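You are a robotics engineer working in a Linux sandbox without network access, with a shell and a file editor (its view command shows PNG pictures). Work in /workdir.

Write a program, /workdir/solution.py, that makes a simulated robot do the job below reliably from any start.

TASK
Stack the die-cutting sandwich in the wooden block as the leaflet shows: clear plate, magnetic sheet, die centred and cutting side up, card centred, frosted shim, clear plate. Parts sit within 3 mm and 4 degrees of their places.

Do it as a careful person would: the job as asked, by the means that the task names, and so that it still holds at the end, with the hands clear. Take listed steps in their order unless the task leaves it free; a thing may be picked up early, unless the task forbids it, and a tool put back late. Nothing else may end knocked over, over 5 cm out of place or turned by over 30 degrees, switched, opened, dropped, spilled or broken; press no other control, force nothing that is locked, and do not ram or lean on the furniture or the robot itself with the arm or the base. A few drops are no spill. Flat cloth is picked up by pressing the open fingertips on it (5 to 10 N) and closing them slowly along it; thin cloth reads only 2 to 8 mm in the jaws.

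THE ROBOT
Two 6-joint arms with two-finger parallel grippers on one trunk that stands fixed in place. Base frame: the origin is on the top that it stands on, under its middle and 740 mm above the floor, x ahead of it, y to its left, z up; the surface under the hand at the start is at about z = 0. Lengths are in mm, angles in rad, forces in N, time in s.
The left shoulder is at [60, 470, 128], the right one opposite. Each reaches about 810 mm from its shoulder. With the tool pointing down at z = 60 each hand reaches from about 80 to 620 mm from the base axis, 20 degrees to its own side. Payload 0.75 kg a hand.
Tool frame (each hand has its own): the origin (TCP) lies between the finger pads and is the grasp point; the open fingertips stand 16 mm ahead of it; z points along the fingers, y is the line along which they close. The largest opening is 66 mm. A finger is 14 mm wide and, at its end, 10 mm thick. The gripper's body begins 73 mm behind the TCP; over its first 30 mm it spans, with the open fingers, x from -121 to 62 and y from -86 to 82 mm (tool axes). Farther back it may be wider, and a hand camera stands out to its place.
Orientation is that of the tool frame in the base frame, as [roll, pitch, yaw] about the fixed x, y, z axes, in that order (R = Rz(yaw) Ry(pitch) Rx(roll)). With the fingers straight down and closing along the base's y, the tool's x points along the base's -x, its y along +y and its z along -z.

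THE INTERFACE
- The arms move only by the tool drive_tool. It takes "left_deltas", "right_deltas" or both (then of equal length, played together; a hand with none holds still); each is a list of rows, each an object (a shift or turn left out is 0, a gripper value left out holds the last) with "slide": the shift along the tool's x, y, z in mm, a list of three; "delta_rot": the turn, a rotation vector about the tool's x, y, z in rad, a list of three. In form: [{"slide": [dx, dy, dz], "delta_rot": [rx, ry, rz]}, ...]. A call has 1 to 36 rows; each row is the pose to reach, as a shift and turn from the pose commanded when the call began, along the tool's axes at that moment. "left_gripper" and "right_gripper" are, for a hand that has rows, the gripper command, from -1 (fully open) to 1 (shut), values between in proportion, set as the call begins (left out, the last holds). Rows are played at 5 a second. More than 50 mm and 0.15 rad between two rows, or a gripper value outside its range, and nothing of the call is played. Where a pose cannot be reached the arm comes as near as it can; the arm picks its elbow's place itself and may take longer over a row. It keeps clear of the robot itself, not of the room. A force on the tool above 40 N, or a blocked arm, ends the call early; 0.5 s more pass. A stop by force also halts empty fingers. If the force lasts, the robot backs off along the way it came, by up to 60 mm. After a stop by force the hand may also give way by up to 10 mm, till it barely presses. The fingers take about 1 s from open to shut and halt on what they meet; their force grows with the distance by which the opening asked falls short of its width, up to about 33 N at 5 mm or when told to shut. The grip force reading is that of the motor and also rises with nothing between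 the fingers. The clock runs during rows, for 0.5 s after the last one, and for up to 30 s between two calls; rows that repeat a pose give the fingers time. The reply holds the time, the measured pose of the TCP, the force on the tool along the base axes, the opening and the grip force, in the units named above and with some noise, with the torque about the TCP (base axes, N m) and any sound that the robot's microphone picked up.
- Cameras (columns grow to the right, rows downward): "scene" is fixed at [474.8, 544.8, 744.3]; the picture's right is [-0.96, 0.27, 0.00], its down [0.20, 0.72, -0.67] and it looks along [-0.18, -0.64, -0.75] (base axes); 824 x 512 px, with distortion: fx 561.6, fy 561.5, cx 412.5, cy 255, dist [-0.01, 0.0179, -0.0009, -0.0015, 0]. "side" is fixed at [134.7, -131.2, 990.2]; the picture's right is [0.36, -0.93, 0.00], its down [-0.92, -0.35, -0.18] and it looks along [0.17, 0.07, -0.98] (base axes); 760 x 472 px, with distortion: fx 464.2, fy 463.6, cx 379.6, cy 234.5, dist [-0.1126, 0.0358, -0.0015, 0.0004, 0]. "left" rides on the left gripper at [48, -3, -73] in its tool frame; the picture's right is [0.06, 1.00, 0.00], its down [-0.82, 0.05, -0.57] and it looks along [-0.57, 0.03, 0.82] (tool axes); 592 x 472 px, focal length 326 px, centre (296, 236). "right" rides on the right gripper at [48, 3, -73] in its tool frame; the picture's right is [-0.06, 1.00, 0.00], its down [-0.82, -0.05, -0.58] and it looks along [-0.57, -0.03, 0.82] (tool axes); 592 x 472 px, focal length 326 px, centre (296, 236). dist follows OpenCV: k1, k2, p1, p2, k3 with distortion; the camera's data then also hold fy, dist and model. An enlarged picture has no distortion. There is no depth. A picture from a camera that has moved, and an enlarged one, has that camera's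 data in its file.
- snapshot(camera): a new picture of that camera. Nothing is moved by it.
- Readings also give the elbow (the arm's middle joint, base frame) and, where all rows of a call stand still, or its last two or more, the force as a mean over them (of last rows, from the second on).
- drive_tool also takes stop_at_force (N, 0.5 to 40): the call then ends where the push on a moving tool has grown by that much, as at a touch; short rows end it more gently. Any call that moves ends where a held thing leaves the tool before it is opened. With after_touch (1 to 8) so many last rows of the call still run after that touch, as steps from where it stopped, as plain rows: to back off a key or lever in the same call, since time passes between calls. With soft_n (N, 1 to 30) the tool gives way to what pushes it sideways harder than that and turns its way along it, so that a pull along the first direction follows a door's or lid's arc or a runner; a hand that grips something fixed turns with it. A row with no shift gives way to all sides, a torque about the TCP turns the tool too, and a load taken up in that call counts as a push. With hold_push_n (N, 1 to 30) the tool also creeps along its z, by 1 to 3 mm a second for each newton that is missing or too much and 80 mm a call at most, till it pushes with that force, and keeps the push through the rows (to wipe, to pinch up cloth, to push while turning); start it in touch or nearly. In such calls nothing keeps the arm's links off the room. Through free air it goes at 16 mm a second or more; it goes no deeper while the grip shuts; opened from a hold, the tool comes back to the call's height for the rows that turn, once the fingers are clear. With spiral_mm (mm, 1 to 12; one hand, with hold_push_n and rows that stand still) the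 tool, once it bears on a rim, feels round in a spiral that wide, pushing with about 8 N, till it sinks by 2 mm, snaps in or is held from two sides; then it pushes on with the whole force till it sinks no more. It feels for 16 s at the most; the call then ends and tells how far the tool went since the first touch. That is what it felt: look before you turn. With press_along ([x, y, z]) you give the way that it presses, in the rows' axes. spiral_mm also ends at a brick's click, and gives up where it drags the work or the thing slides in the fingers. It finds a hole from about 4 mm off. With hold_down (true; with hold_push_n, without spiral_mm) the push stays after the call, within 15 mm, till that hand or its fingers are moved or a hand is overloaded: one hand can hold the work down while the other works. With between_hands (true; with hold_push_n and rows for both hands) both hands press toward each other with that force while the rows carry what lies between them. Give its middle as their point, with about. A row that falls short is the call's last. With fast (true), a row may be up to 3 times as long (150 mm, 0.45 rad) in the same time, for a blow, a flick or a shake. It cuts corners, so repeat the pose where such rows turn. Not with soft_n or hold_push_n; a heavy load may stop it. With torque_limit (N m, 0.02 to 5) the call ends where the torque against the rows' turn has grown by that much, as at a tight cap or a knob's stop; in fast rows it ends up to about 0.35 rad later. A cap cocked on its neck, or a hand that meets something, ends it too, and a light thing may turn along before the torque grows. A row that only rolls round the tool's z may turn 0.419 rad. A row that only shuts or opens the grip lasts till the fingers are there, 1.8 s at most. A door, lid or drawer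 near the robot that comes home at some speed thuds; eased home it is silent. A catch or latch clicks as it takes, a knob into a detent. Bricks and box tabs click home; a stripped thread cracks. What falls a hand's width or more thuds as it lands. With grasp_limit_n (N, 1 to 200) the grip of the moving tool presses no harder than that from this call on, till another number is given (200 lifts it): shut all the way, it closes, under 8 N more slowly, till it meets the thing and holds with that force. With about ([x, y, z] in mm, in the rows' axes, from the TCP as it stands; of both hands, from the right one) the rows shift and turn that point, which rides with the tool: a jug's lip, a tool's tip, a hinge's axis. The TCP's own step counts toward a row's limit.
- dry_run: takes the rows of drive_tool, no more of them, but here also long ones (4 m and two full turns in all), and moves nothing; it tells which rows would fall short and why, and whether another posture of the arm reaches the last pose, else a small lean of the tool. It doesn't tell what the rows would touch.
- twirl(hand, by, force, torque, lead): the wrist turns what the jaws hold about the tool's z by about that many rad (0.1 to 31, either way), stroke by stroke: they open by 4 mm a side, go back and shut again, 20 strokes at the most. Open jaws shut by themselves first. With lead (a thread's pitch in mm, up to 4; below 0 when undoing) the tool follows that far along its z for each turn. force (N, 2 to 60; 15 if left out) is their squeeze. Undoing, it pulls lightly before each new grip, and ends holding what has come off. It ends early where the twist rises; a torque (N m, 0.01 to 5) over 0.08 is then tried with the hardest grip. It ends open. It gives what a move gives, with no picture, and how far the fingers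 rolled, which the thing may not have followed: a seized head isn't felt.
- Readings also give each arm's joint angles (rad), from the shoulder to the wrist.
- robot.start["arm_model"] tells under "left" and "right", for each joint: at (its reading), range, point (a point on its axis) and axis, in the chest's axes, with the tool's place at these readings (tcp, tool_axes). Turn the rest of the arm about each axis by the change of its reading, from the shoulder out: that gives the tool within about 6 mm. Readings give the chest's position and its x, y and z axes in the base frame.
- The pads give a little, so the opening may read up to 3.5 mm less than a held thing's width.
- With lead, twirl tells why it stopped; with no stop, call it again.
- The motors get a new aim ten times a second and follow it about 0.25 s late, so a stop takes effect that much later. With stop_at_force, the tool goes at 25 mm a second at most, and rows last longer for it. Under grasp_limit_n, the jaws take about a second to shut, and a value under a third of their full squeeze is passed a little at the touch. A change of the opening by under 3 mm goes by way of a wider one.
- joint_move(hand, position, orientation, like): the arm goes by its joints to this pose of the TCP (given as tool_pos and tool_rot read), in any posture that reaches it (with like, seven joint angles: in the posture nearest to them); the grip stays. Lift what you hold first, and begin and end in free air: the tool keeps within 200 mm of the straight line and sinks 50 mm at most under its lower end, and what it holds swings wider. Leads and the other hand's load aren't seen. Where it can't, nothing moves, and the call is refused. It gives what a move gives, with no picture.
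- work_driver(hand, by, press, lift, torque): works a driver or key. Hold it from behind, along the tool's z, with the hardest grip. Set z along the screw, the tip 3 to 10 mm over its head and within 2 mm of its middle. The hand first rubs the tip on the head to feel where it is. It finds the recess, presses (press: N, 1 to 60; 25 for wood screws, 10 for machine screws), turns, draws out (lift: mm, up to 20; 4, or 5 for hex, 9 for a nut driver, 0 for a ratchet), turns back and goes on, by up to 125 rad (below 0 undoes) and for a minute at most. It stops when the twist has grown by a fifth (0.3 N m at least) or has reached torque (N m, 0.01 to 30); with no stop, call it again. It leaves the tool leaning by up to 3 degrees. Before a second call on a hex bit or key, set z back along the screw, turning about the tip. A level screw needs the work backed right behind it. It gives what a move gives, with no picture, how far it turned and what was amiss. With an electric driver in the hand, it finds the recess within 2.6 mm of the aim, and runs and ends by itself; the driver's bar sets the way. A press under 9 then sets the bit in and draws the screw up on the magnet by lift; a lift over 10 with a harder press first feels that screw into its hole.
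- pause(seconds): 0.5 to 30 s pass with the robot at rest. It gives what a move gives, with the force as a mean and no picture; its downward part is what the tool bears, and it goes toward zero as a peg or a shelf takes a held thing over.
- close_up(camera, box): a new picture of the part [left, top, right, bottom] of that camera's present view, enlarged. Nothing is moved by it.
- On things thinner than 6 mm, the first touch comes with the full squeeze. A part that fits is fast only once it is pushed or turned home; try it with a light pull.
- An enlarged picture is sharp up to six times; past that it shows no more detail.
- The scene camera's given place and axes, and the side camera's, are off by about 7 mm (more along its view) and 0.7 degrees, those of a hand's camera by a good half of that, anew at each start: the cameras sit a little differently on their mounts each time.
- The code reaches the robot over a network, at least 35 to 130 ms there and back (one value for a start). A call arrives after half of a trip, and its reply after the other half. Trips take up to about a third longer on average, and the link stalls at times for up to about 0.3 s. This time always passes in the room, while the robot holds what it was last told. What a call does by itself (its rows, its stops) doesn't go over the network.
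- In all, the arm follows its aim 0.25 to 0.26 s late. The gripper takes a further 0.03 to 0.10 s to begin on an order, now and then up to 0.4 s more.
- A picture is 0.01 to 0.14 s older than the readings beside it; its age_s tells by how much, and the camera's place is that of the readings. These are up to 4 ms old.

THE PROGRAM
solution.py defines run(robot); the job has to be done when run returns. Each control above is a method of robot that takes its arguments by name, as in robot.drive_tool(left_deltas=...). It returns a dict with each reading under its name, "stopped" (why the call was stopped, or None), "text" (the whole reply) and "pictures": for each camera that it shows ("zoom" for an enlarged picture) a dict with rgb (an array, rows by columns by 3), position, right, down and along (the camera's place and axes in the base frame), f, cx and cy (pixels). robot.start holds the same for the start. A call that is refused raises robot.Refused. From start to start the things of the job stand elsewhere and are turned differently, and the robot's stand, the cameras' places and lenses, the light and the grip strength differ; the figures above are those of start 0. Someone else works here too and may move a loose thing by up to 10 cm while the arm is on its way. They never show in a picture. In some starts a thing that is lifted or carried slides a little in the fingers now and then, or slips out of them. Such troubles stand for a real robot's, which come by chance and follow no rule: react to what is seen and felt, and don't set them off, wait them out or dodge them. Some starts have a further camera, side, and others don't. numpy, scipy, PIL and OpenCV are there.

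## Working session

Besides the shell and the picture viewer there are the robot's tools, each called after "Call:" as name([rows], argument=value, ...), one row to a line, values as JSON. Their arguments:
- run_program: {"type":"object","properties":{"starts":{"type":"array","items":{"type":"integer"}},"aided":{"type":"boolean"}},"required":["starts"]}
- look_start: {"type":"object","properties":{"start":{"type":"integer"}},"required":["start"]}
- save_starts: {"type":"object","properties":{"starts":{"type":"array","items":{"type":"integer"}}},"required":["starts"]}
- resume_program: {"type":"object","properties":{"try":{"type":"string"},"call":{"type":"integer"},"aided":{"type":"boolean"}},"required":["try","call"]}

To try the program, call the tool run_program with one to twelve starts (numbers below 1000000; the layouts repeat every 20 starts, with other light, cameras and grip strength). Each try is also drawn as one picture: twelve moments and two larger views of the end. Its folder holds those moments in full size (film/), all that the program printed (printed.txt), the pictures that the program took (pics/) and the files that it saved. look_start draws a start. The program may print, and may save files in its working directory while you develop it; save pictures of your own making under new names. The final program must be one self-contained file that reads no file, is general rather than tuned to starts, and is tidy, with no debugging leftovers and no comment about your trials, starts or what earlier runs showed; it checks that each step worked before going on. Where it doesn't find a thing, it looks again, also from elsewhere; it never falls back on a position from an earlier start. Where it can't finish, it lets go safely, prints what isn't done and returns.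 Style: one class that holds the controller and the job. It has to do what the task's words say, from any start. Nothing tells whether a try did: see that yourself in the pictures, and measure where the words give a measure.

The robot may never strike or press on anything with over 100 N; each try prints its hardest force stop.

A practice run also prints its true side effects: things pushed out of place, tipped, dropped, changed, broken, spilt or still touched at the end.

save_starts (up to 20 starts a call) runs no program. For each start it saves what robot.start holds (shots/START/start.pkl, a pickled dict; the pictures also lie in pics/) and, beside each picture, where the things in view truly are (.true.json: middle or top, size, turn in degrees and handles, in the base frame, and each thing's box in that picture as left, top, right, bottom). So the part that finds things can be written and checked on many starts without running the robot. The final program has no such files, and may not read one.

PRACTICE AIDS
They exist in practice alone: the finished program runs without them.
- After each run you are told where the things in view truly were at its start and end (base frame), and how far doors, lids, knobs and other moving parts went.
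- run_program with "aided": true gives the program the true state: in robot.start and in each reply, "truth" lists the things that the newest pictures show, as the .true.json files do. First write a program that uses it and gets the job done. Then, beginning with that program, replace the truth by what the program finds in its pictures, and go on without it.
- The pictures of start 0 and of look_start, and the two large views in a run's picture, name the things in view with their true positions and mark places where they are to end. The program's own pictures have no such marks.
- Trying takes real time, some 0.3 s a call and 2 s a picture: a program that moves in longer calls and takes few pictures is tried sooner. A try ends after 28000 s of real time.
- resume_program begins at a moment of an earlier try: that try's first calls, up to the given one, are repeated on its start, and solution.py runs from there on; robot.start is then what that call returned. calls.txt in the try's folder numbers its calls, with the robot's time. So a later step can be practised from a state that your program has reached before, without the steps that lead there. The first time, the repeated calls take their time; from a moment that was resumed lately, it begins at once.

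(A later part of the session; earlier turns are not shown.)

```bash
cd /workdir; cat vis.py
```

```text
SIZE = {"plate": (152, 56, 3), "magnet": (152, 56, 1), "die": (42, 42, 2), "card": (76, 52, 1), "shim": (152, 56, 1),
        "block": (190, 84, 43)}
BLOCK_BOXES = [((-95, -42, 0), (95, 42, 16)), ((-76, -21, 16), (76, 21, 26)),
               ((76.8, -37.8, 16), (90.8, 37.8, 43)), ((61, 28.8, 16), (76.8, 37.8, 43))]
BLOCK_EDGES = [((63, 37.8, 43), (89, 37.8, 43)), ((90.8, 1, 43), (90.8, 36, 43)), ((63, 31.8, 43), (78, 31.8, 43)),
               ((79.8, 1, 43), (79.8, 30, 43)), ((61, 33, 43), (61, 37, 43)), ((2, 41.65, 15.65), (90, 41.65, 15.65)),
               ((94.65, 1, 15.65), (94.65, 38, 15.65)), ((61, 37.8, 20), (61, 37.8, 41)), ((90.8, 37.8, 20), (90.8, 37.8, 41))]
MIRRORS = np.array([(1, 1, 1), (-1, 1, 1), (1, -1, 1), (-1, -1, 1)])
MAT_HALF = np.array([150, 310, 4.5])
RISER = 8.0
DIE_DISC = np.hypot(*np.mgrid[-24:25, -24:25]) < 24.5


def boxes(kind, pose, margin=0.0):
    """The solid parts of a thing, each as the pose of its middle and its half size."""
    if kind == "block":
        corners = {tuple(np.sort(np.array(box) * m, axis=0).ravel()) for box in BLOCK_BOXES for m in MIRRORS}
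        corners = [np.reshape(c, (2, 3)) for c in corners]
    else:
        corners = [np.array([(-0.5, -0.5, 0), (0.5, 0.5, 1)]) * SIZE[kind]]
    return [(pose @ shift(*c.mean(0)), (c[1] - c[0]) / 2 + margin) for c in corners]


def risers(kind, home):
    """The small blocks on which a part lies at first."""
    apart, length, width = {"die": (0, 22, 22), "card": (20, 8, 32)}.get(kind, (45, 10, 36))
    return [(home @ shift(side * apart, 0, -RISER / 2), np.array([length, width, RISER]) / 2) for side in (-1, 1)]


def crossing(solid, start, way):
    """At which multiples of their ways some lines enter and leave a solid."""
    pose, half = solid
    start, way = carry(inverse(pose), start), way @ pose[:3, :3] + 1e-9
    a, b = (-half - start) / way, (half - start) / way
    return np.minimum(a, b).max(-1), np.maximum(a, b).min(-1)


def heights(solids, points, margin=0.0):
    """The height of the highest solid, or else of the table, within a margin round each point's plumb line."""
    top = np.full(points.shape[:-1], -2 * MAT_HALF[2])
    for pose, half in solids:
        enter, leave = crossing((pose, half + (margin, margin, 0)), points * (1, 1, 0), np.array([0, 0, 1.0]))
        top = np.where(enter < leave, np.maximum(top, leave), top)
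    return top


def resting(kind, pose, solids):
    """The pose in which a thing comes to lie when it is let down on the solids at this place."""
    flat = level(*pose[:2, 3], 0, yaw_of(pose))
    if kind == "block":
        return flat
    points = np.mgrid[-1:1:31j, -1:1:15j, 0:1].reshape(3, -1).T * (np.array(SIZE[kind]) / 2 - 1.5)
    points = points[np.linalg.norm(points, axis=1) < (20 if kind == "die" else np.inf)]
    dx, dy, z = linprog([0, 0, 1], -(points + (0, 0, 1)), -heights(solids, carry(flat, points)), bounds=(None, None)).x
    return flat @ frame(turn([np.arctan(dy), -np.arctan(dx), 0]), (0, 0, z))


def outline(kind, eye):
    """Points on the edges of a thing as seen from eye (its own frame), with the edges' directions."""
    length, width, height = SIZE[kind]
    if kind == "die":
        radial = np.array([(np.cos(angle), np.sin(angle), 0) for angle in np.arange(24) * np.pi / 12])
        return length / 2 * radial + (0, 0, 1), np.cross(radial, (0, 0, 1))
    u, v = length / 2, width / 2
    lines = [((1, v, height), (u - 6, v, height), 3.0), ((u, v - 6, height), (u, 0.75, height), 1.5)]
    if kind == "block":
        lines = [(a, b, 4.0 if b[0] - a[0] > 50 else 2.0) for a, b in BLOCK_EDGES]
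    points, runs = [], []
    for (a, b, pitch), m in itertools.product(lines, MIRRORS):
        way = np.subtract(b, a)
        points.append(np.linspace(a, b, int(np.linalg.norm(way) / pitch) + 1) * m)
        runs.append(np.tile(-unit(way) * m * m.prod(), (len(points[-1]), 1)))
    points, runs = np.vstack(points), np.vstack(runs)
    if kind != "block":
        points[(np.cross(runs, (0, 0, 1)) * (eye - points)).sum(1) > 0, 2] = 0
    return points, runs


def in_sight(pic, points, solids=()):
    """Which points lie in the picture, hidden neither by the solids nor by the fingers."""
    seen = carry(inverse(pic["pose"]), points)
    uv = pixels(pic, seen)
    clear = (seen[:, 2] > 20) & (uv > 3).all(1) & (uv < np.subtract(pic["rgb"].shape[1::-1], 3)).all(1)
    for solid in solids:
        enter, leave = crossing(solid, pic["pose"][:3, 3], points - pic["pose"][:3, 3])
        clear &= enter >= np.minimum(leave, 1)
    for side in (-1, 1) if "mount" in pic else ():
        rim = carry(inverse(pic["mount"]), (FINGER_OUTLINE + (0, pic["gap"] / 2, 0)) * (1, side, 1))
        walls = side * unit(np.cross(rim[[0, 2, 3]], rim[[1, 3, 4]]))
        clear &= (unit(seen) @ walls.T).max(1) > 0.015
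    return clear


def tones(pic):
    """Lightness, redness and blueness of each pixel, as logarithms relative to the mat's colour."""
    if "tones" not in pic:
        whole = pic.get("whole", pic["rgb"])
        mat = mat_mask(whole)
        usual = np.median(whole[mat], axis=0) if mat.sum() > 500 else np.array([60, 125, 85])
        r, g, b = cv2.split(np.log((cv2.GaussianBlur(pic["rgb"].astype(np.float32), (0, 0), 0.8) + 3) / np.float32(usual + 3)))
        pic["tones"] = cv2.merge([g, r - g, b - g])
    return pic["tones"]


def likeness(kind, tone):
    """How much, from 0 to 1, these tones look like a thing of this kind."""
    light, red, blue = np.moveaxis(tone, -1, 0)
    if kind == "block":
        return ramp(red - blue, 0.25, 0.8) * ramp(red, 0.2, 0.45)
    if kind == "card":
        return ramp(blue - 0.5 * red, 0.08, 0.2) * ramp(red, 0.45, 0.25) * ramp(light, -0.7, -0.3)
    if kind == "magnet":
        return ramp(red, 0.15, 0.4) * ramp(light, -0.2, -0.55) * ramp(blue, -0.05, 0.1)
    if kind == "plate":
        return ramp(red + blue, -0.1, 0.4)
    return ramp(red, 0.15, 0.35) * ramp(blue, -0.02, 0.1) * ramp(light, *((-0.3, 0.1) if kind == "shim" else (-0.8, -0.4)))


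def band_passed(image):
    return cv2.GaussianBlur(image, (0, 0), 0.7) - cv2.GaussianBlur(image, (0, 0), 3.0)


@functools.cache
def die_pattern(yaw):
    """The die's scallops and snowflake, one arm of which lies along y before the turn, at a pixel to the millimetre."""
    places = (np.arange(-34, 35)[:, None] + 1j * np.arange(-34, 35)) * np.exp(-1j * yaw)
    arm, lobe = (np.abs(places) * np.exp(1j * np.abs(wrap(np.angle(places) - np.pi / 2, np.pi / count))) for count in (3, 9))
    branch = (arm - 8.4) * np.exp(-0.84j)
    slot = np.minimum(np.abs(arm - np.clip(arm.real, 0, 14.4)), np.abs(branch - np.clip(branch.real, 0, 4.9))) - 1.14
    inside = np.maximum(3.25 - np.abs(lobe - 17.45), 17.8 - np.abs(places))
    pattern = band_passed(np.float32(ramp(np.minimum(slot, inside), -0.5, 0.5)))[10:-10, 10:-10] * DIE_DISC
    return pattern / np.linalg.norm(pattern)


def die_patch(pic, pose, span):
    """The fine detail of the picture's tones, laid on the plane of a die's face."""
    places = np.mgrid[-span:span + 1, -span:span + 1, 1.2:2][..., 0].transpose(1, 2, 0)
    return band_passed(sample(tones(pic), pixels(pic, carry(inverse(pic["pose"]) @ pose, places))))


def die_near(pic, pose, radius, turns):
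    """How much of the die's pattern some blend of the tones explains at best in the plane of a pose, and at which pose."""
    detail = die_patch(pic, pose, radius + 24).transpose(2, 0, 1)[None]
    yaws = (np.arange(turns) / turns - 0.5) * np.pi / 3
    spread = fftconvolve(detail * detail.swapaxes(0, 1), np.float32(DIE_DISC)[None, None], "valid", (2, 3)).transpose(2, 3, 0, 1)
    met = fftconvolve(detail, np.array([die_pattern(yaw) for yaw in yaws])[:, None], "valid", (2, 3)).transpose(2, 3, 1, 0)
    scores = (met * np.linalg.solve(spread + 0.5 * np.eye(3), met)).sum(2)
    x, y, k = np.unravel_index(np.argmax(scores), scores.shape)
    return scores.max(), pose @ level(x - radius, y - radius, 0, yaws[k])


def fit_die(pics, pose, reach):
    """As fit, but by the die's pattern."""
    pose, free = die_near(pics[0], pose, int(reach[0]), 12)[1], np.eye(6)[np.nonzero(reach)] * (1, 1, 1, 0.05, 0.05, 0.05)
    pattern, step = die_pattern(0.0)[DIE_DISC], np.zeros(len(free))

    def misfit(change):
        patches = [die_patch(pic, pose @ nudged(np.eye(4), (step + change) @ free), 24)[DIE_DISC] for pic in pics]
        return np.concatenate([pattern - A @ np.linalg.solve(A.T @ A + 0.5 * np.eye(3), A.T @ pattern) for A in patches])

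    for _ in range(10):
        J = np.array([misfit(0.2 * e) - misfit(-0.2 * e) for e in np.eye(len(free))]).T / 0.4
        step -= np.clip(np.linalg.solve(J.T @ J + 1e-4 * np.eye(len(free)), J.T @ misfit(0)), -2, 2)
    explained = max(1 - (misfit(0) ** 2).sum() / len(pics), 0)
    return pose @ nudged(np.eye(4), step @ free), (np.sqrt(explained) - 0.3) / 0.55


def edge_strength(pic, kind, uv, normal, offsets, veiled):
    """How much of an edge of this kind of thing lies at each offset (pixels, outward) from each place."""
    def across(image, gap):
        places = [uv[:, None] + normal[:, None] * (offsets + side * gap)[:, None] for side in (-1, 1)]
        along = np.c_[-normal[:, 1], normal[:, 0]][:, None]
        return [sum(sample(image, p + k * along) for k in (-1.5, 0, 1.5)) / 3 for p in places]

    if "soft" not in pic:
        pic["soft"] = cv2.GaussianBlur(pic["rgb"].astype(np.float32), (0, 0), 0.8)
    if veiled:
        light, red, _ = np.moveaxis(np.subtract(*across(cv2.GaussianBlur(tones(pic), (0, 0), 1.0), 1.5)), -1, 0)
        return np.maximum(-red, 0) * (np.abs(light) < 0.08) / 0.012
    if kind == "plate":
        inner, outer = across(tones(pic), 1.5)
        wide = np.mean([np.subtract(*across(tones(pic), gap))[..., 2] for gap in (3.0, 4.5, 6.0)], axis=0)
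        bluer = (inner - outer)[..., 2] * np.clip(0.1 + wide / 0.06, 0.1, 1) / 0.04
        dimmer = np.minimum((outer - inner)[..., 0] / 0.1, 1.5) * ramp(outer[..., 0], 0.2, 0.4) * ramp(inner[..., 0], -0.05, 0.1)
        return np.maximum(np.maximum(bluer, dimmer), 0)
    inner, outer = across(tones(pic), 2.5)
    belongs = 1.0 if kind == "block" else 0.15 + 0.85 * likeness(kind, inner)
    inner, outer = across(pic["soft"], 1.0)
    return belongs * np.linalg.norm(inner - outer, axis=-1) / 22


def fit(pics, kind, pose, reach, solids=(), veiled=False):
    """The pose, within reach (shift and turn along the thing's own axes), at which its edges meet the pictures' best,
    and the share of the edges in sight that do so."""
    if kind == "die":
        return fit_die(pics, pose, reach)
    reach, free = np.array(reach, float), np.nonzero(reach)[0]
    rng = np.random.default_rng(0)

    def placed(step):
        return pose @ nudged(np.eye(4), step)

    def observe(step, span, pitch):
        rows, T = [], placed(step)
        for pic in pics:
            view = inverse(pic["pose"]) @ T
            points, runs = outline(kind, inverse(view)[:3, 3])
            keep = in_sight(pic, carry(T, points), list(solids) + (boxes(kind, T, -0.3) if kind == "block" else []))
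            points, runs = points[keep], runs[keep]
            uv = pixels(pic, carry(view, points))
            t = unit(pixels(pic, carry(view, points + 0.1 * runs)) - uv)
            normal = np.c_[-t[:, 1], t[:, 0]]
            J = np.array([((pixels(pic, carry(inverse(pic["pose"]) @ placed(step + 1e-4 * e), points)) - uv) * normal).sum(1) / 1e-4
                          for e in np.eye(6)[free]]).T
            if kind == "plate":
                rim = np.abs(((pixels(pic, carry(view, points + (0, 0, 3))) - uv) * normal).sum(1, keepdims=True))
                uv = uv + normal * np.clip(1.1 - 0.2 * rim, 0, 1)  # a narrow rim blurs outward
            if keep.any():
                rows.append((edge_strength(pic, kind, uv, normal, np.arange(-span, span + 0.01, pitch), veiled), J, np.rint(runs[:, 0])))
        return [np.concatenate(column) for column in zip(*rows)] if sum(len(row[1]) for row in rows) >= 20 else None

    step = np.zeros(6)
    for share in (1.0, 0.25):
        seen = observe(step, 90, 1.0)
        if seen is None:
            return pose, 0.0
        strength, J, _ = seen
        strength = np.tanh(strength / 1.5)
        tries = rng.uniform(-1, 1, (12000, len(free))) * reach[free] * share
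        for blur, scatter in ((2.0, 0.1), (1.2, 0.04), (0.6, 0.015), (0.3, 0.0)):
            table = cv2.GaussianBlur(strength, (0, 1), blur)
            at = np.clip(np.rint(tries @ J.T).astype(int) + 90, 0, 180)
            score = table[np.arange(len(J)), at].mean(1) - 0.02 * (((tries + step[free]) / reach[free]) ** 2).mean(1)
            best = tries[np.argsort(-score)[:150]]
            tries = np.vstack([best, np.repeat(best, 20, 0) + rng.normal(0, scatter, (3000, len(free))) * reach[free] * share])
        step[free] += best[0]
    prior = np.diag(reach[free] ** -2.0)
    for span in (3.0, 2.5, 2.0, 2.0):
        seen = observe(step, span, 0.125)
        if seen is None:
            return pose, 0.0
        strength, J, side = seen
        miss, peak = strength.argmax(1) * 0.125 - span, np.tanh(strength.max(1) / 1.5)
        peak[np.abs(miss) > span - 0.1] = 0
        change = np.zeros(len(free))
        for _ in range(5):
            w = peak ** 2 / (1 + ((miss - J @ change) / (0.3 * span)) ** 2) ** 2
            change = np.linalg.solve(J.T @ (J * w[:, None]) + prior, J.T @ (w * miss) - prior @ step[free])
        step[free] += change
    met = (peak > 0.3) & (np.abs(miss - J @ change) < (1.6 if kind == "plate" else 1.2))
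    groups = [side == 0, side != 0] if kind in ("block", "plate") else [side == 0, side > 0, side < 0]
    return placed(step), min(met[group].sum() / max(group.sum(), 10) for group in groups)


def flattened(pic, middle, radius, z, solids=(), pitch=2.0):
    """The picture's tones laid on a level square, which of them are in sight, and their places."""
    axis = np.arange(-radius, radius + 0.1, pitch)
    places = np.dstack([*np.meshgrid(middle[0] + axis, middle[1] + axis), np.full((len(axis),) * 2, z)])
    seen = in_sight(pic, places.reshape(-1, 3), solids).reshape(places.shape[:2])
    return sample(tones(pic), pixels(pic, carry(inverse(pic["pose"]), places))), seen, places


def is_green(tone):
    return (np.abs(tone) < (0.9, 0.25, 0.18)).all(-1)


def mat_pose(pic, middle):
    """The middle and turn of the mat, or None."""
    tone, seen, places = flattened(pic, middle, 560, 0.0)
    _, labels, stats, _ = cv2.connectedComponentsWithStats(cv2.morphologyEx(np.uint8(seen & is_green(tone)), cv2.MORPH_OPEN, np.ones((3, 3))))
    mat = (labels > 0) & (stats[labels, -1] > 1500)
    if mat.sum() < 10000:
        return None
    centre, _, angle = cv2.minAreaRect(np.float32(places[mat, :2]))
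    return level(*centre, 0, wrap(np.radians(angle), np.pi / 2))


def grid_repeat(pic):
    """The shift, by whole bold squares of the grid, that brings the green in a picture best within the mat's outline."""
    tone, seen, places = flattened(pic, np.zeros(2), 520, 0.0, pitch=5.0)
    green, places = is_green(tone)[seen], places[seen]
    steps = np.mgrid[-100:101:50, -200:201:50, 0:1].reshape(3, -1).T
    return min(steps, key=lambda step: (green != (np.abs(places + step) < MAT_HALF).all(1)).sum())


def search(pic, kind, middle, radius, z, solids=()):
    """The likeliest level poses of a thing within radius of a place, each with its score."""
    height = SIZE[kind][2]
    tone, seen, places = flattened(pic, middle, radius + SIZE[kind][0] / 2 + 10, z + height / 2, solids)
    like = likeness(kind, tone)
    if kind == "plate":
        seen &= cv2.erode(((np.abs(tone[..., 1]) < 0.42) & (np.abs(tone[..., 2]) < 0.22)).astype(np.uint8), np.ones((3, 3))) > 0
        like = 3 * (like - 0.2)
    like, seen = (like * seen).astype(np.float32), seen.astype(np.float32)
    sight = np.r_[middle[:2], z] - pic["pose"][:3, 3]
    cube = np.array(list(itertools.product((-1, 1), repeat=3)))
    yaws, scores = np.arange(0, np.pi, np.pi / 30)[:1 if kind == "die" else None], []
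    half_span = int(0.3 * SIZE[kind][0] + (26 if kind == "block" else 10))
    for yaw in yaws:
        shape = np.zeros((2 * half_span + 1,) * 2, np.uint8)
        for pose, half in boxes(kind, level(0, 0, -height / 2, yaw)):
            corners = carry(pose, outline(kind, sight)[0] - (0, 0, 1) if kind == "die" else cube * half)
            corners = (corners - np.outer(corners[:, 2] / sight[2], sight))[:, :2] / 2 + half_span
            cv2.fillConvexPoly(shape, cv2.convexHull(np.int32(corners * 16)), 1, shift=4)
        ring = np.float32(cv2.dilate(shape, np.ones((9, 9))) - shape)
        inside = np.float32(shape - cv2.erode(shape, np.ones((9, 9))) if kind in ("block", "plate") else shape)
        within, around, known = (cv2.filter2D(image, -1, k / k.sum(), borderType=cv2.BORDER_CONSTANT)
                                 for image, k in ((like, inside), (like, ring), (seen, ring)))
        scores.append(within - np.maximum(around, 0) / np.maximum(known, 0.5))
    best, turned = np.max(scores, 0), yaws[np.argmax(scores, 0)]
    best[np.linalg.norm(places[..., :2] - middle[:2], axis=-1) > radius] = -1
    found = []
    for _ in range(4):
        at = np.unravel_index(np.argmax(best), best.shape)
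        found.append((best[at], level(*places[at][:2], z, turned[at])))
        best[np.linalg.norm(places - places[at], axis=-1) < 50] = -1
    return found


def edge_tables(pic, kind):
    """For 24 outward directions, how much of an edge of this kind of thing lies at each place along and across them."""
    if kind not in pic:
        centre, steps = np.array([pic["cx"], pic["cy"]]), np.arange(-390, 390)
        normals = [np.array([np.cos(angle), np.sin(angle)]) for angle in np.arange(24) * np.pi / 12]
        tables = [edge_strength(pic, kind, centre + np.outer(steps[::3], (-n[1], n[0])), np.tile(n, (260, 1)), steps, False) for n in normals]
        pic[kind] = np.uint8(255 * np.tanh(np.float32(tables) / 1.5))
    return pic[kind]


def hunt(pics, kind, middle, radius, solids, screens, allowed):
    """The likeliest poses, level or leaning, of a part that has fallen within radius of a place, the best first."""
    rng, span = np.random.default_rng(0), radius + 100
    grid = np.mgrid[-span:span:3, -span:span:3, 1:66:8].transpose(1, 2, 3, 0) + (*middle[:2], 0)
    relief = heights(solids, grid[:, :, 0], -1.0)
    in_view = [in_sight(pic, grid.reshape(-1, 3), screens).reshape(grid.shape[:3]) for pic in pics]
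    half = np.array(SIZE[kind]) / 2
    under = np.mgrid[-1:1:11j, -1:1:5j, 0:1].reshape(3, -1).T * half
    points, runs = (column[::4] for column in outline(kind, (0, 0, 1000)))

    def placed(states, own):
        return np.float32(own) @ np.float32(Rotation.from_euler("xyz", states[:, 3:]).as_matrix()).transpose(0, 2, 1) + np.float32(states[:, None, :3])

    def cells(places):
        return tuple(np.clip(np.rint((places[..., i] - grid[0, 0, 0, i]) / pitch).astype(int), 0, grid.shape[i] - 1) for i, pitch in enumerate((3, 3, 8)))

    def gaps(states):
        places = placed(states, under)
        return places[..., 2] - relief[cells(places)[:2]]

    def score(states, blur):
        places, total = placed(states, np.vstack([points, points + runs])), 0.0
        for pic, visible in zip(pics, in_view):
            uv, ahead = np.split(pixels(pic, carry(inverse(pic["pose"]), places)) - (pic["cx"], pic["cy"]), 2, axis=1)
            k = np.rint(np.arctan2((ahead - uv)[..., 0], (uv - ahead)[..., 1]) * 12 / np.pi).astype(int) % 24
            turned = (uv[..., 0] + 1j * uv[..., 1]) * np.exp(-1j * np.pi / 12 * np.arange(24))[k] + 390.5 + 391.5j
            table = cv2.dilate(edge_tables(pic, kind).reshape(-1, 780), np.ones((1, 2 * int(blur) + 1)))
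            table = cv2.GaussianBlur(table, (0, 1), blur).reshape(24, 260, 780)
            met = table[k, np.clip(turned.imag / 3, 0, 259).astype(int), np.clip(turned.real, 0, 779).astype(int)]
            total += np.where(visible[cells(places[:, :len(points)])], met, 64).mean(1) / 255
        return total / len(pics) - 0.02 * np.clip(np.abs(gaps(states).min(1)) - 3, 0, 6)

    states = rng.uniform(-1, 1, (int(2.5 * radius ** 2) + 4000, 6)) * (radius, radius, 0, 0, 0, np.pi / 2) + (*middle[:2], 0, 0, 0, 0)
    for softness in np.geomspace(12, 0.5, 14):
        gap = gaps(states)
        weight = np.exp((gap.min(1, keepdims=True) - gap) / softness)
        support = weight @ under[:, :2] / weight.sum(1, keepdims=True)
        states[:, [4, 3]] += np.clip(2 * softness * support / half[:2] ** 2 * (-1, 1), -0.25, 0.25)
    states[:, 2] -= gaps(states).min(1)
    states = np.vstack([states, (states * (1, 1, 0, 0, 0, 1))[states[:, 2] > 1][::3]])
    states = states[np.argsort(-score(states, 5.0))]
    states = states[np.sort(np.unique(np.floor(states / (14, 14, 14, 9, 9, 0.3)), axis=0, return_index=True)[1])[:200]]
    for blur in (4.0, 4.0, 3.0, 3.0, 2.0, 2.0, 2.0, 1.5, 1.5, 1.0, 1.0, 1.0):
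        steps = rng.normal(0, 0.7 * blur, (len(states), 40, 6)) * (rng.random((len(states), 40, 6)) < 0.6)
        steps[:, 0] = 0
        tries = states[:, None] + steps / (1, 1, 1.5, half[1], 1.5 * half[0], half[0])
        scores = score(tries.reshape(-1, 6), blur).reshape(-1, 40)
        states = tries[np.arange(len(tries)), scores.argmax(1)]
    found = []
    for i in np.argsort(-scores.max(1)):
        pose = frame(Rotation.from_euler("xyz", states[i, 3:]).as_matrix(), states[i, :3])
        if allowed(pose) and all(np.linalg.norm(twist(pose, other)[:3]) > 8 for _, other in found):
            found.append((scores[i].max(), pose))
    return found[:4]


def hunt_die(pic, middle, radius, screens):
    """The likeliest poses, level or leaning, of the die within radius of a place, each with its score."""
    eye = pic["pose"][:3, 3]
    tilts = [turn(angle * np.array([np.cos(way), np.sin(way), 0])) for angle, count in ((0, 1), (0.4, 6), (0.8, 12))
             for way in np.arange(count) * 2 * np.pi / count]
    spots = [pose[:3, 3] for _, pose in search(pic, "die", middle, radius, 14, screens)[:2] + [die_near(pic, level(*middle[:2], 14, 0), radius, 6)]]
    return [max((die_near(pic, frame(tilt, spot + (eye - spot) * (z - 14) / (eye[2] - 14)), 8, 6) for z in (2, 16, 30) for tilt in tilts),
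                key=lambda option: option[0]) for spot in spots]


def rim_shows(pic, seat):
    """Whether a clear plate lies in this seat on the shim: its far rim then shows as a dim bluish band past the shim's end."""
    places = np.mgrid[66:81:0.25, -18:19:2, 3:4][..., 0].transpose(1, 2, 0)
    if (inverse(seat) @ pic["pose"])[0, 3] > 0:
        places = places * (-1, 1, 1)
    places = carry(seat, places)
    profile = sample(tones(pic), pixels(pic, carry(inverse(pic["pose"]), places))).mean(1)
    light, red, blue = (profile - profile[0]).T
    band = 66 + np.nonzero((blue > -0.08) & (light + 2 * red < -0.25))[0] / 4
    return in_sight(pic, places.reshape(-1, 3)).mean() > 0.9 and len(band) >= 4 and abs(band[-1] - 76) < 2.3
```

```bash
cd /workdir; cat head.py; cat arms.py
```

```text
STACK = ("lower plate", "magnet", "die", "card", "shim", "upper plate")
SEAT = dict(zip(STACK, (26, 29, 30, 32, 33, 34)))
GRIP_DEPTH = dict(zip(STACK, (7.0, 7.0, 5.5, 6.5, 7.0, 6.0)))
SQUEEZE = 20
RELEASE_GAP = 3.0
CARRY_HEIGHT = 64.0
WRIST_TO_TIP = 216.0
HALF_TURN = level(0, 0, 0, np.pi)


def kind_of(name):
    return name.split()[-1]


def offset(pose, place):
    """Shift and turn, along a place's own axes, from it to the pose of a symmetric thing."""
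    pose = inverse(place) @ pose
    return twist(np.eye(4), pose if pose[0, 0] > 0 else pose @ HALF_TURN)


def near(pose, place, across, up=np.inf, tilt=np.inf):
    off = offset(pose, place)
    return np.hypot(*off[:2]) < across and abs(off[2]) < up and np.hypot(*off[3:5]) < tilt


def grip_on(along, lean, spin):
    """The tip frame in a part's frame, with the fingertips' lowest corners level with its underside."""
    return frame(turn([0, 0, spin]) @ turn([0, -lean, 0]) @ DOWN, (along, 0, 4.9 * abs(np.sin(lean))))


def hand_points(width, opening):
    """Points on the underside of the hand (tip frame), with the jaws anywhere from this width to so much wider."""
    fingers = [(x, side * (width / 2 + y), -up) for up in (0, 4, 9, 16, 26, 40) for side in (-1, 1)
               for x in np.linspace(-4.9 - 0.364 * up, 4.9 + 0.2 * up, 3) for y in np.linspace(0, opening / 2 + 1.9 + 0.437 * up, 4)]
    return np.vstack([fingers, np.mgrid[-121:62:5j, -86:86:5j, -79:-78].reshape(3, -1).T])


class Sandwich:
    def __init__(self, robot):
        self.robot = robot
        self.state = robot.start
        self.first = robot.start["pictures"]
        self.model = robot.start["arm_model"]
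        self.chest = np.array(robot.start["chest position"], float)
        self.base = shift(z=-2 * MAT_HALF[2])
        self.bias = {h: np.zeros(6) for h in HANDS}
        self.aim = {h: self.rest_aim(h) for h in HANDS}
        self.error = {h: np.zeros(6) for h in HANDS}
        self.nominal = {h: inverse(self.read(h)) @ camera_frame(self.first[h]) for h in HANDS}
        self.mount, self.swing_middle, self.parked, self.anchored = {}, {}, set(), set()
        self.poses, self.homes, self.taken_from = {}, {}, {}
        self.placings = dict.fromkeys(STACK, 0)
        self.doubted = set()
        self.hand = self.held = self.hold = self.unsure = self.just_seen = None

    def note(self, *words):
        pass

    # The arms

    def read(self, hand):
        R = Rotation.from_euler("xyz", self.state[hand + "_tool_rot"]).as_matrix()
        return frame(R, self.state[hand + "_tool_pos"]) @ shift(*TIP_IN_TOOL)

    def tip(self, hand):
        return nudged(self.base @ self.read(hand), self.error[hand])

    def to_base(self, hand, goal):
        return inverse(self.base) @ nudged(goal, -self.error[hand])

    def gap(self, hand):
        return self.state[hand + "_finger_gap"]

    def shoulder(self, hand):
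        return self.chest + self.model[hand]["point"][1]

    def stretch(self, hand, goal):
        """Distance from the shoulder to the wrist with the tip at the goal."""
        return np.linalg.norm(carry(inverse(self.base) @ goal, (0, 0, -WRIST_TO_TIP)) - self.shoulder(hand))

    def outward(self, hand, pose):
        return unit((pose[:3, 3] - carry(self.base, self.shoulder(hand))) * (1, 1, 0))

    def facing(self, hand, pose, grip=frame(DOWN)):
        """The same pose of a symmetric thing, so turned that a hand with this grip on it faces away from the shoulder."""
        return pose if self.outward(hand, pose) @ (pose @ grip)[:3, 0] < 0 else pose @ HALF_TURN

    def jacobian(self, hand):
        model, angles = self.model[hand], self.state[hand + "_joint angles"]
        T, tip, columns = frame(p=self.chest), self.read(hand)[:3, 3], []
        for i in JOINTS:
            axis, point = unit(np.array(model["axis"][i])), np.array(model["point"][i])
            now = T[:3, :3] @ axis
            columns.append(np.r_[np.cross(now, tip - carry(T, point)), now])
            R = turn(axis * (angles[i] - model["at"][i]))
            T = T @ frame(R, point - R @ point)
        return np.array(columns).T

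    def lag(self, hand):
        """How far each joint's command is ahead of the joint."""
        return np.linalg.solve(self.jacobian(hand), twist(self.read(hand), self.aim[hand]))

    def friction(self, hand):
        """The middle and half width of the band of lags in which each joint sticks."""
        out = np.linalg.norm((self.read(hand)[:3, 3] - self.shoulder(hand))[:2])
        middle, band = np.array([(0, -0.048 * out, -5, 0, -3, 0), (5.5, 4 + 0.024 * out, 9.5, 4, 3, 5.5)]) / 1000
        return middle + self.bias[hand], band

    def rest_aim(self, hand):
        """The command under which the arm would rest where it is."""
        return nudged(self.read(hand), self.jacobian(hand) @ self.friction(hand)[0])

    def drive(self, hand, aims, **options):
        """Play poses of the tip frame (base frame) as rows."""
        way = twist(self.aim[hand], aims[0])
        count = int(max(np.linalg.norm(way[:3]) / 25, np.linalg.norm(way[3:]) / 0.1)) + 1
        aims = [nudged(self.aim[hand], way * k / count) for k in range(1, count)] + aims
        tool = shift(*TIP_IN_TOOL)
        steps = [tool @ inverse(self.aim[hand]) @ aim @ inverse(tool) for aim in aims]
        rows = [{"slide": T[:3, 3].tolist(), "delta_rot": Rotation.from_matrix(T[:3, :3]).as_rotvec().tolist()} for T in steps]
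        self.state = self.robot.drive_tool(**{hand + "_deltas": rows}, **options)
        self.aim[hand] = aims[-1]
        self.parked.discard(hand)
        if self.state["stopped"]:
            self.aim[hand] = self.read(hand)
            self.bias[hand] -= self.friction(hand)[0]  # a stopped arm is held where it is, sag included
            raise RuntimeError(f"the {hand} arm was stopped: {self.state['stopped']}")

    def travel(self, hand, goal, stride=40.0, **options):
        """Go straight to the goal through free air, to within about a centimetre."""
        start, goal = self.aim[hand], self.to_base(hand, goal)
        bearings = [np.arctan2(*(T[:3, 3] - self.shoulder(hand))[1::-1]) for T in (start, goal)]
        wrists = [wrap(yaw_of(T) - np.pi - bearing) for T, bearing in zip((start, goal), bearings)]
        swing = wrap(bearings[1] - bearings[0]) + wrists[1] - wrists[0]
        out = np.linalg.norm((goal[:3, 3] - self.shoulder(hand))[:2])
        sag = out * (5e-5 * out - self.bias[hand][1])
        way = twist(start, frame(turn([0, 0, -swing]) @ goal[:3, :3], goal[:3, 3] + (0, 0, sag)))
        count = int(min(35, 2 + 1.5 * max(np.linalg.norm(way[:3]) / stride, (abs(swing) + np.linalg.norm(way[3:])) / 0.14)))
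        eased = [t * t * (3 - 2 * t) for t in np.arange(1, count + 1) / count]
        self.drive(hand, [nudged(nudged(start, way * t), np.r_[0, 0, 0, 0, 0, swing * t]) for t in eased], **options)

    def align(self, hand, goal, within=1.0, tries=6):
        """Settle over a place with every joint's friction taken up the way that a descent from there will move it."""
        J, (middle, band) = self.jacobian(hand), self.friction(hand)
        sense = np.sign(np.linalg.solve(J, np.r_[0, 0, -1, 0, 0, 0] + 2e-5 * J @ (1, 0, 0, 1, 0, 1)))
        sense[:3] = 1
        lag = middle + sense * band
        for k in range(tries):
            J = self.jacobian(hand)
            aim = nudged(self.to_base(hand, goal), J @ lag)
            self.drive(hand, [nudged(aim, -J @ (sense * band * back)) for back in (2.8, 2.8, 2.8, 1.4, 0.7, 0.3, 0, 0)])
            off = twist(self.tip(hand), goal)
            if off[2] < -22:
                raise RuntimeError(f"something is in the {hand} hand's way")
            lag = lag + (0.7 if k else 1.0) * np.linalg.solve(J, off)
            self.note("align", k, off[:3], np.degrees(off[3:]), self.lag(hand) * 1000)
            if np.max(np.abs(off) / (1.2, 1.2, 3, 0.007, 0.007, 0.005)) < within * (1 + 0.15 * k):
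                break
        self.bias[hand] += 0.5 * np.clip(lag - middle - sense * band, -0.01, 0.01)
        self.swing_middle[hand] = self.lag(hand)[0] - band[0]

    def glide(self, hand, goal, stop=0.0):
        """Descend toward the goal in steps that turn no loaded joint back, till it is stop below or the hand is held up."""
        owed, stuck = 0.0, 0
        for _ in range(24):
            J, here, band = self.jacobian(hand), self.read(hand)[:3, 3], self.friction(hand)[1]
            off = self.to_base(hand, goal)[:3, 3] - here
            left = -off[2] - stop
            self.note("glide", off, np.degrees(twist(self.tip(hand), goal)[3:]), self.lag(hand) * 1000)
            if left < 0.4:
                return
            drop = min(left, np.clip(0.5 * left, 1.3, 5.0))
            out, arm = unit((here - self.shoulder(hand)) * (1, 1, 0)), np.linalg.norm(J[:3, 0])
            sinking, reaching = (np.linalg.solve(J, np.r_[way, 0, 0, 0]) for way in ((0, 0, -drop), out))
            least = max(-0.8 * sinking[1] / reaching[1], -0.08 * sinking[2] / reaching[2], 0) if reaching[1] < 0 \
                else max(0.8 * sinking[1] / reaching[1], 0.05 * drop)
            radial = np.clip(0.7 * off @ out, -least, -0.8 * sinking[2] / reaching[2])
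            swing = off @ J[:3, 0] / arm ** 2
            lead = np.sign(swing) * band[0] * (0.8 + 0.15 * stuck) + 0.7 * swing if abs(swing * arm) > 0.35 else 0.0
            step = np.r_[(0, 0, -drop) + radial * out, 0, 0, 0] + J[:, 0] * (self.swing_middle[hand] + lead - self.lag(hand)[0])
            self.drive(hand, [nudged(self.aim[hand], step * t) for t in (0.5, 1)])
            went = self.read(hand)[:3, 3] - here
            stuck = min(stuck + 1, 4) if lead and abs(went @ J[:3, 0]) < 0.15 * arm else 0
            owed = max(0.0, owed + drop + went[2])
            if owed > (4.5 if left < 2 else 9):
                return

    def settle(self, hand):
        """End a descent by easing the shoulder, which would otherwise creep on."""
        self.drive(hand, [nudged(self.aim[hand], -0.5 * self.jacobian(hand)[:, 1] * self.friction(hand)[1][1])])
        self.note("settle", self.tip(hand)[:3, 3])

    def rise(self, hand, height):
        """Go straight up after a descent, with the joints' friction turned round first."""
        J, (_, band) = self.jacobian(hand), self.friction(hand)
        lifting = np.linalg.solve(J, np.r_[0, 0, 1, 0, 0, 0])
        slack = J @ (band * (0, -1.2, -1.1, 0, 1.3 * np.sign(lifting[4]), 0))
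        here = self.tip(hand)
        way = twist(self.read(hand), self.to_base(hand, self.in_reach(hand, shift(z=height) @ here)))
        count = int(5 + height / 12)
        shares = np.arange(1, count + 1) / count
        self.drive(hand, [nudged(self.aim[hand], slack * min(1, count * t / 2) + way * t * t) for t in shares])
        self.note("rise", self.tip(hand)[:3, 3], self.gap(hand))

    def jaws(self, hand, gap, **options):
        return {hand + "_gripper": float(np.clip(1 - 2 * gap / FULL_GAP, -1, 1)), **options}

    def set_jaws(self, hand, gap, rows=5, **options):
        self.drive(hand, [self.aim[hand]] * rows, **self.jaws(hand, gap, **options))
        self.note("jaws", self.tip(hand)[:3, 3])

    def park(self, hand):
        if hand not in self.parked:
            goal = self.base @ frame(DOWN, self.shoulder(hand) * (1, 1.04, 0) + (150, 0, 250))
            here = self.tip(hand)
            if here[2, 3] < 110:
                self.travel(hand, self.in_reach(hand, shift(z=120 - here[2, 3]) @ here))
            self.travel(hand, goal)
            self.parked.add(hand)

    def in_reach(self, hand, goal):
        return shift(*self.outward(hand, goal) * 1.1 * min(0.0, 580 - self.stretch(hand, goal))) @ goal

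    def use(self, hand):
        for other in set(HANDS) - {hand}:
            self.park(other)
        self.hand = hand

    # The cameras

    def look(self, hand, detail=None):
        """A picture by the hand's camera, and an enlarged one round a point. The mat's grid tells where the hand truly is."""
        pic = self.robot.snapshot(camera=hand)["pictures"][hand]
        pics = [pic]
        guess = self.tip(hand) @ self.mount[hand]
        if detail is not None:
            size = np.array(pic["rgb"].shape[1::-1])
            corner = np.clip(pixels(pic, carry(inverse(guess), detail)) - size / 6, 0, size * 2 / 3)
            pics.append(self.robot.close_up(camera=hand, box=np.r_[corner, corner + size / 3].astype(int).tolist())["pictures"]["zoom"])
        camera = camera_on_grid(pic, guess)
        if camera is not None:
            self.error[hand] = twist(self.base @ self.read(hand), camera @ inverse(self.mount[hand]))
        for each in pics:
            each.update(pose=self.tip(hand) @ self.mount[hand] @ inverse(camera_frame(pic)) @ camera_frame(each), whole=pic["rgb"],
                        sure=camera is not None, gap=self.gap(hand), mount=self.mount[hand])
        return pics

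    def calibrate(self, hand):
        """Find how the camera sits on the hand from where it sees the fingers."""
        pic = self.first[hand]
        for gap in (56, 46, FULL_GAP, None):
            self.mount[hand] = camera_on_hand(pic, self.nominal[hand], self.gap(hand))
            if self.mount[hand] is not None:
                return
            if gap is None:
                raise RuntimeError(f"the {hand} camera doesn't show the fingers clearly")
            self.set_jaws(hand, gap)
            pic = self.robot.snapshot(camera=hand)["pictures"][hand]

    def find_mat(self):
        """Take the mat's middle and axes, as the scene camera shows them, for the frame that the job is done in."""
        height, width = self.first["scene"]["rgb"].shape[:2]
        for hand in (None, *HANDS):
            if hand:
                self.park(hand)
            pic = self.robot.close_up(camera="scene", box=[0, 0, width, height])["pictures"]["zoom"]
            mat = mat_pose({**pic, "pose": self.base @ camera_frame(pic)}, carry(self.base, (300, 0, 0)))
            if mat is not None:
                self.base = inverse(mat) @ self.base
                return
        raise LookupError("the mat isn't in sight")

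    def overview(self, hand):
        """A picture from over the hand's end of the mat. The mat's outline tells which squares of the grid are seen."""
        self.use(hand)
        side = 1 if hand == "left" else -1
        for height in (190, 170, 130, 100):
            vantage = self.in_reach(hand, level(0, 290 * side, height, -side * np.pi / 2) @ frame(DOWN))
            self.travel(hand, vantage, **self.jaws(hand, FULL_GAP))
            pic = self.look(hand)[0]
            if pic["sure"]:
                repeat = grid_repeat(pic)
                step = self.error[hand][:2] + repeat[:2]
                self.note("anchor", hand, self.error[hand][:2], repeat)
                for other in self.anchored:
                    self.error[other][:2] -= step
                self.base, self.error[hand][:2], pic["pose"] = shift(*step) @ self.base, 0, shift(*repeat) @ pic["pose"]
                self.anchored.add(hand)
                if np.linalg.norm(twist(self.tip(hand), vantage)[:2]) < 45:
                    return pic
        raise LookupError(f"the {hand} camera doesn't show the mat's grid")
```

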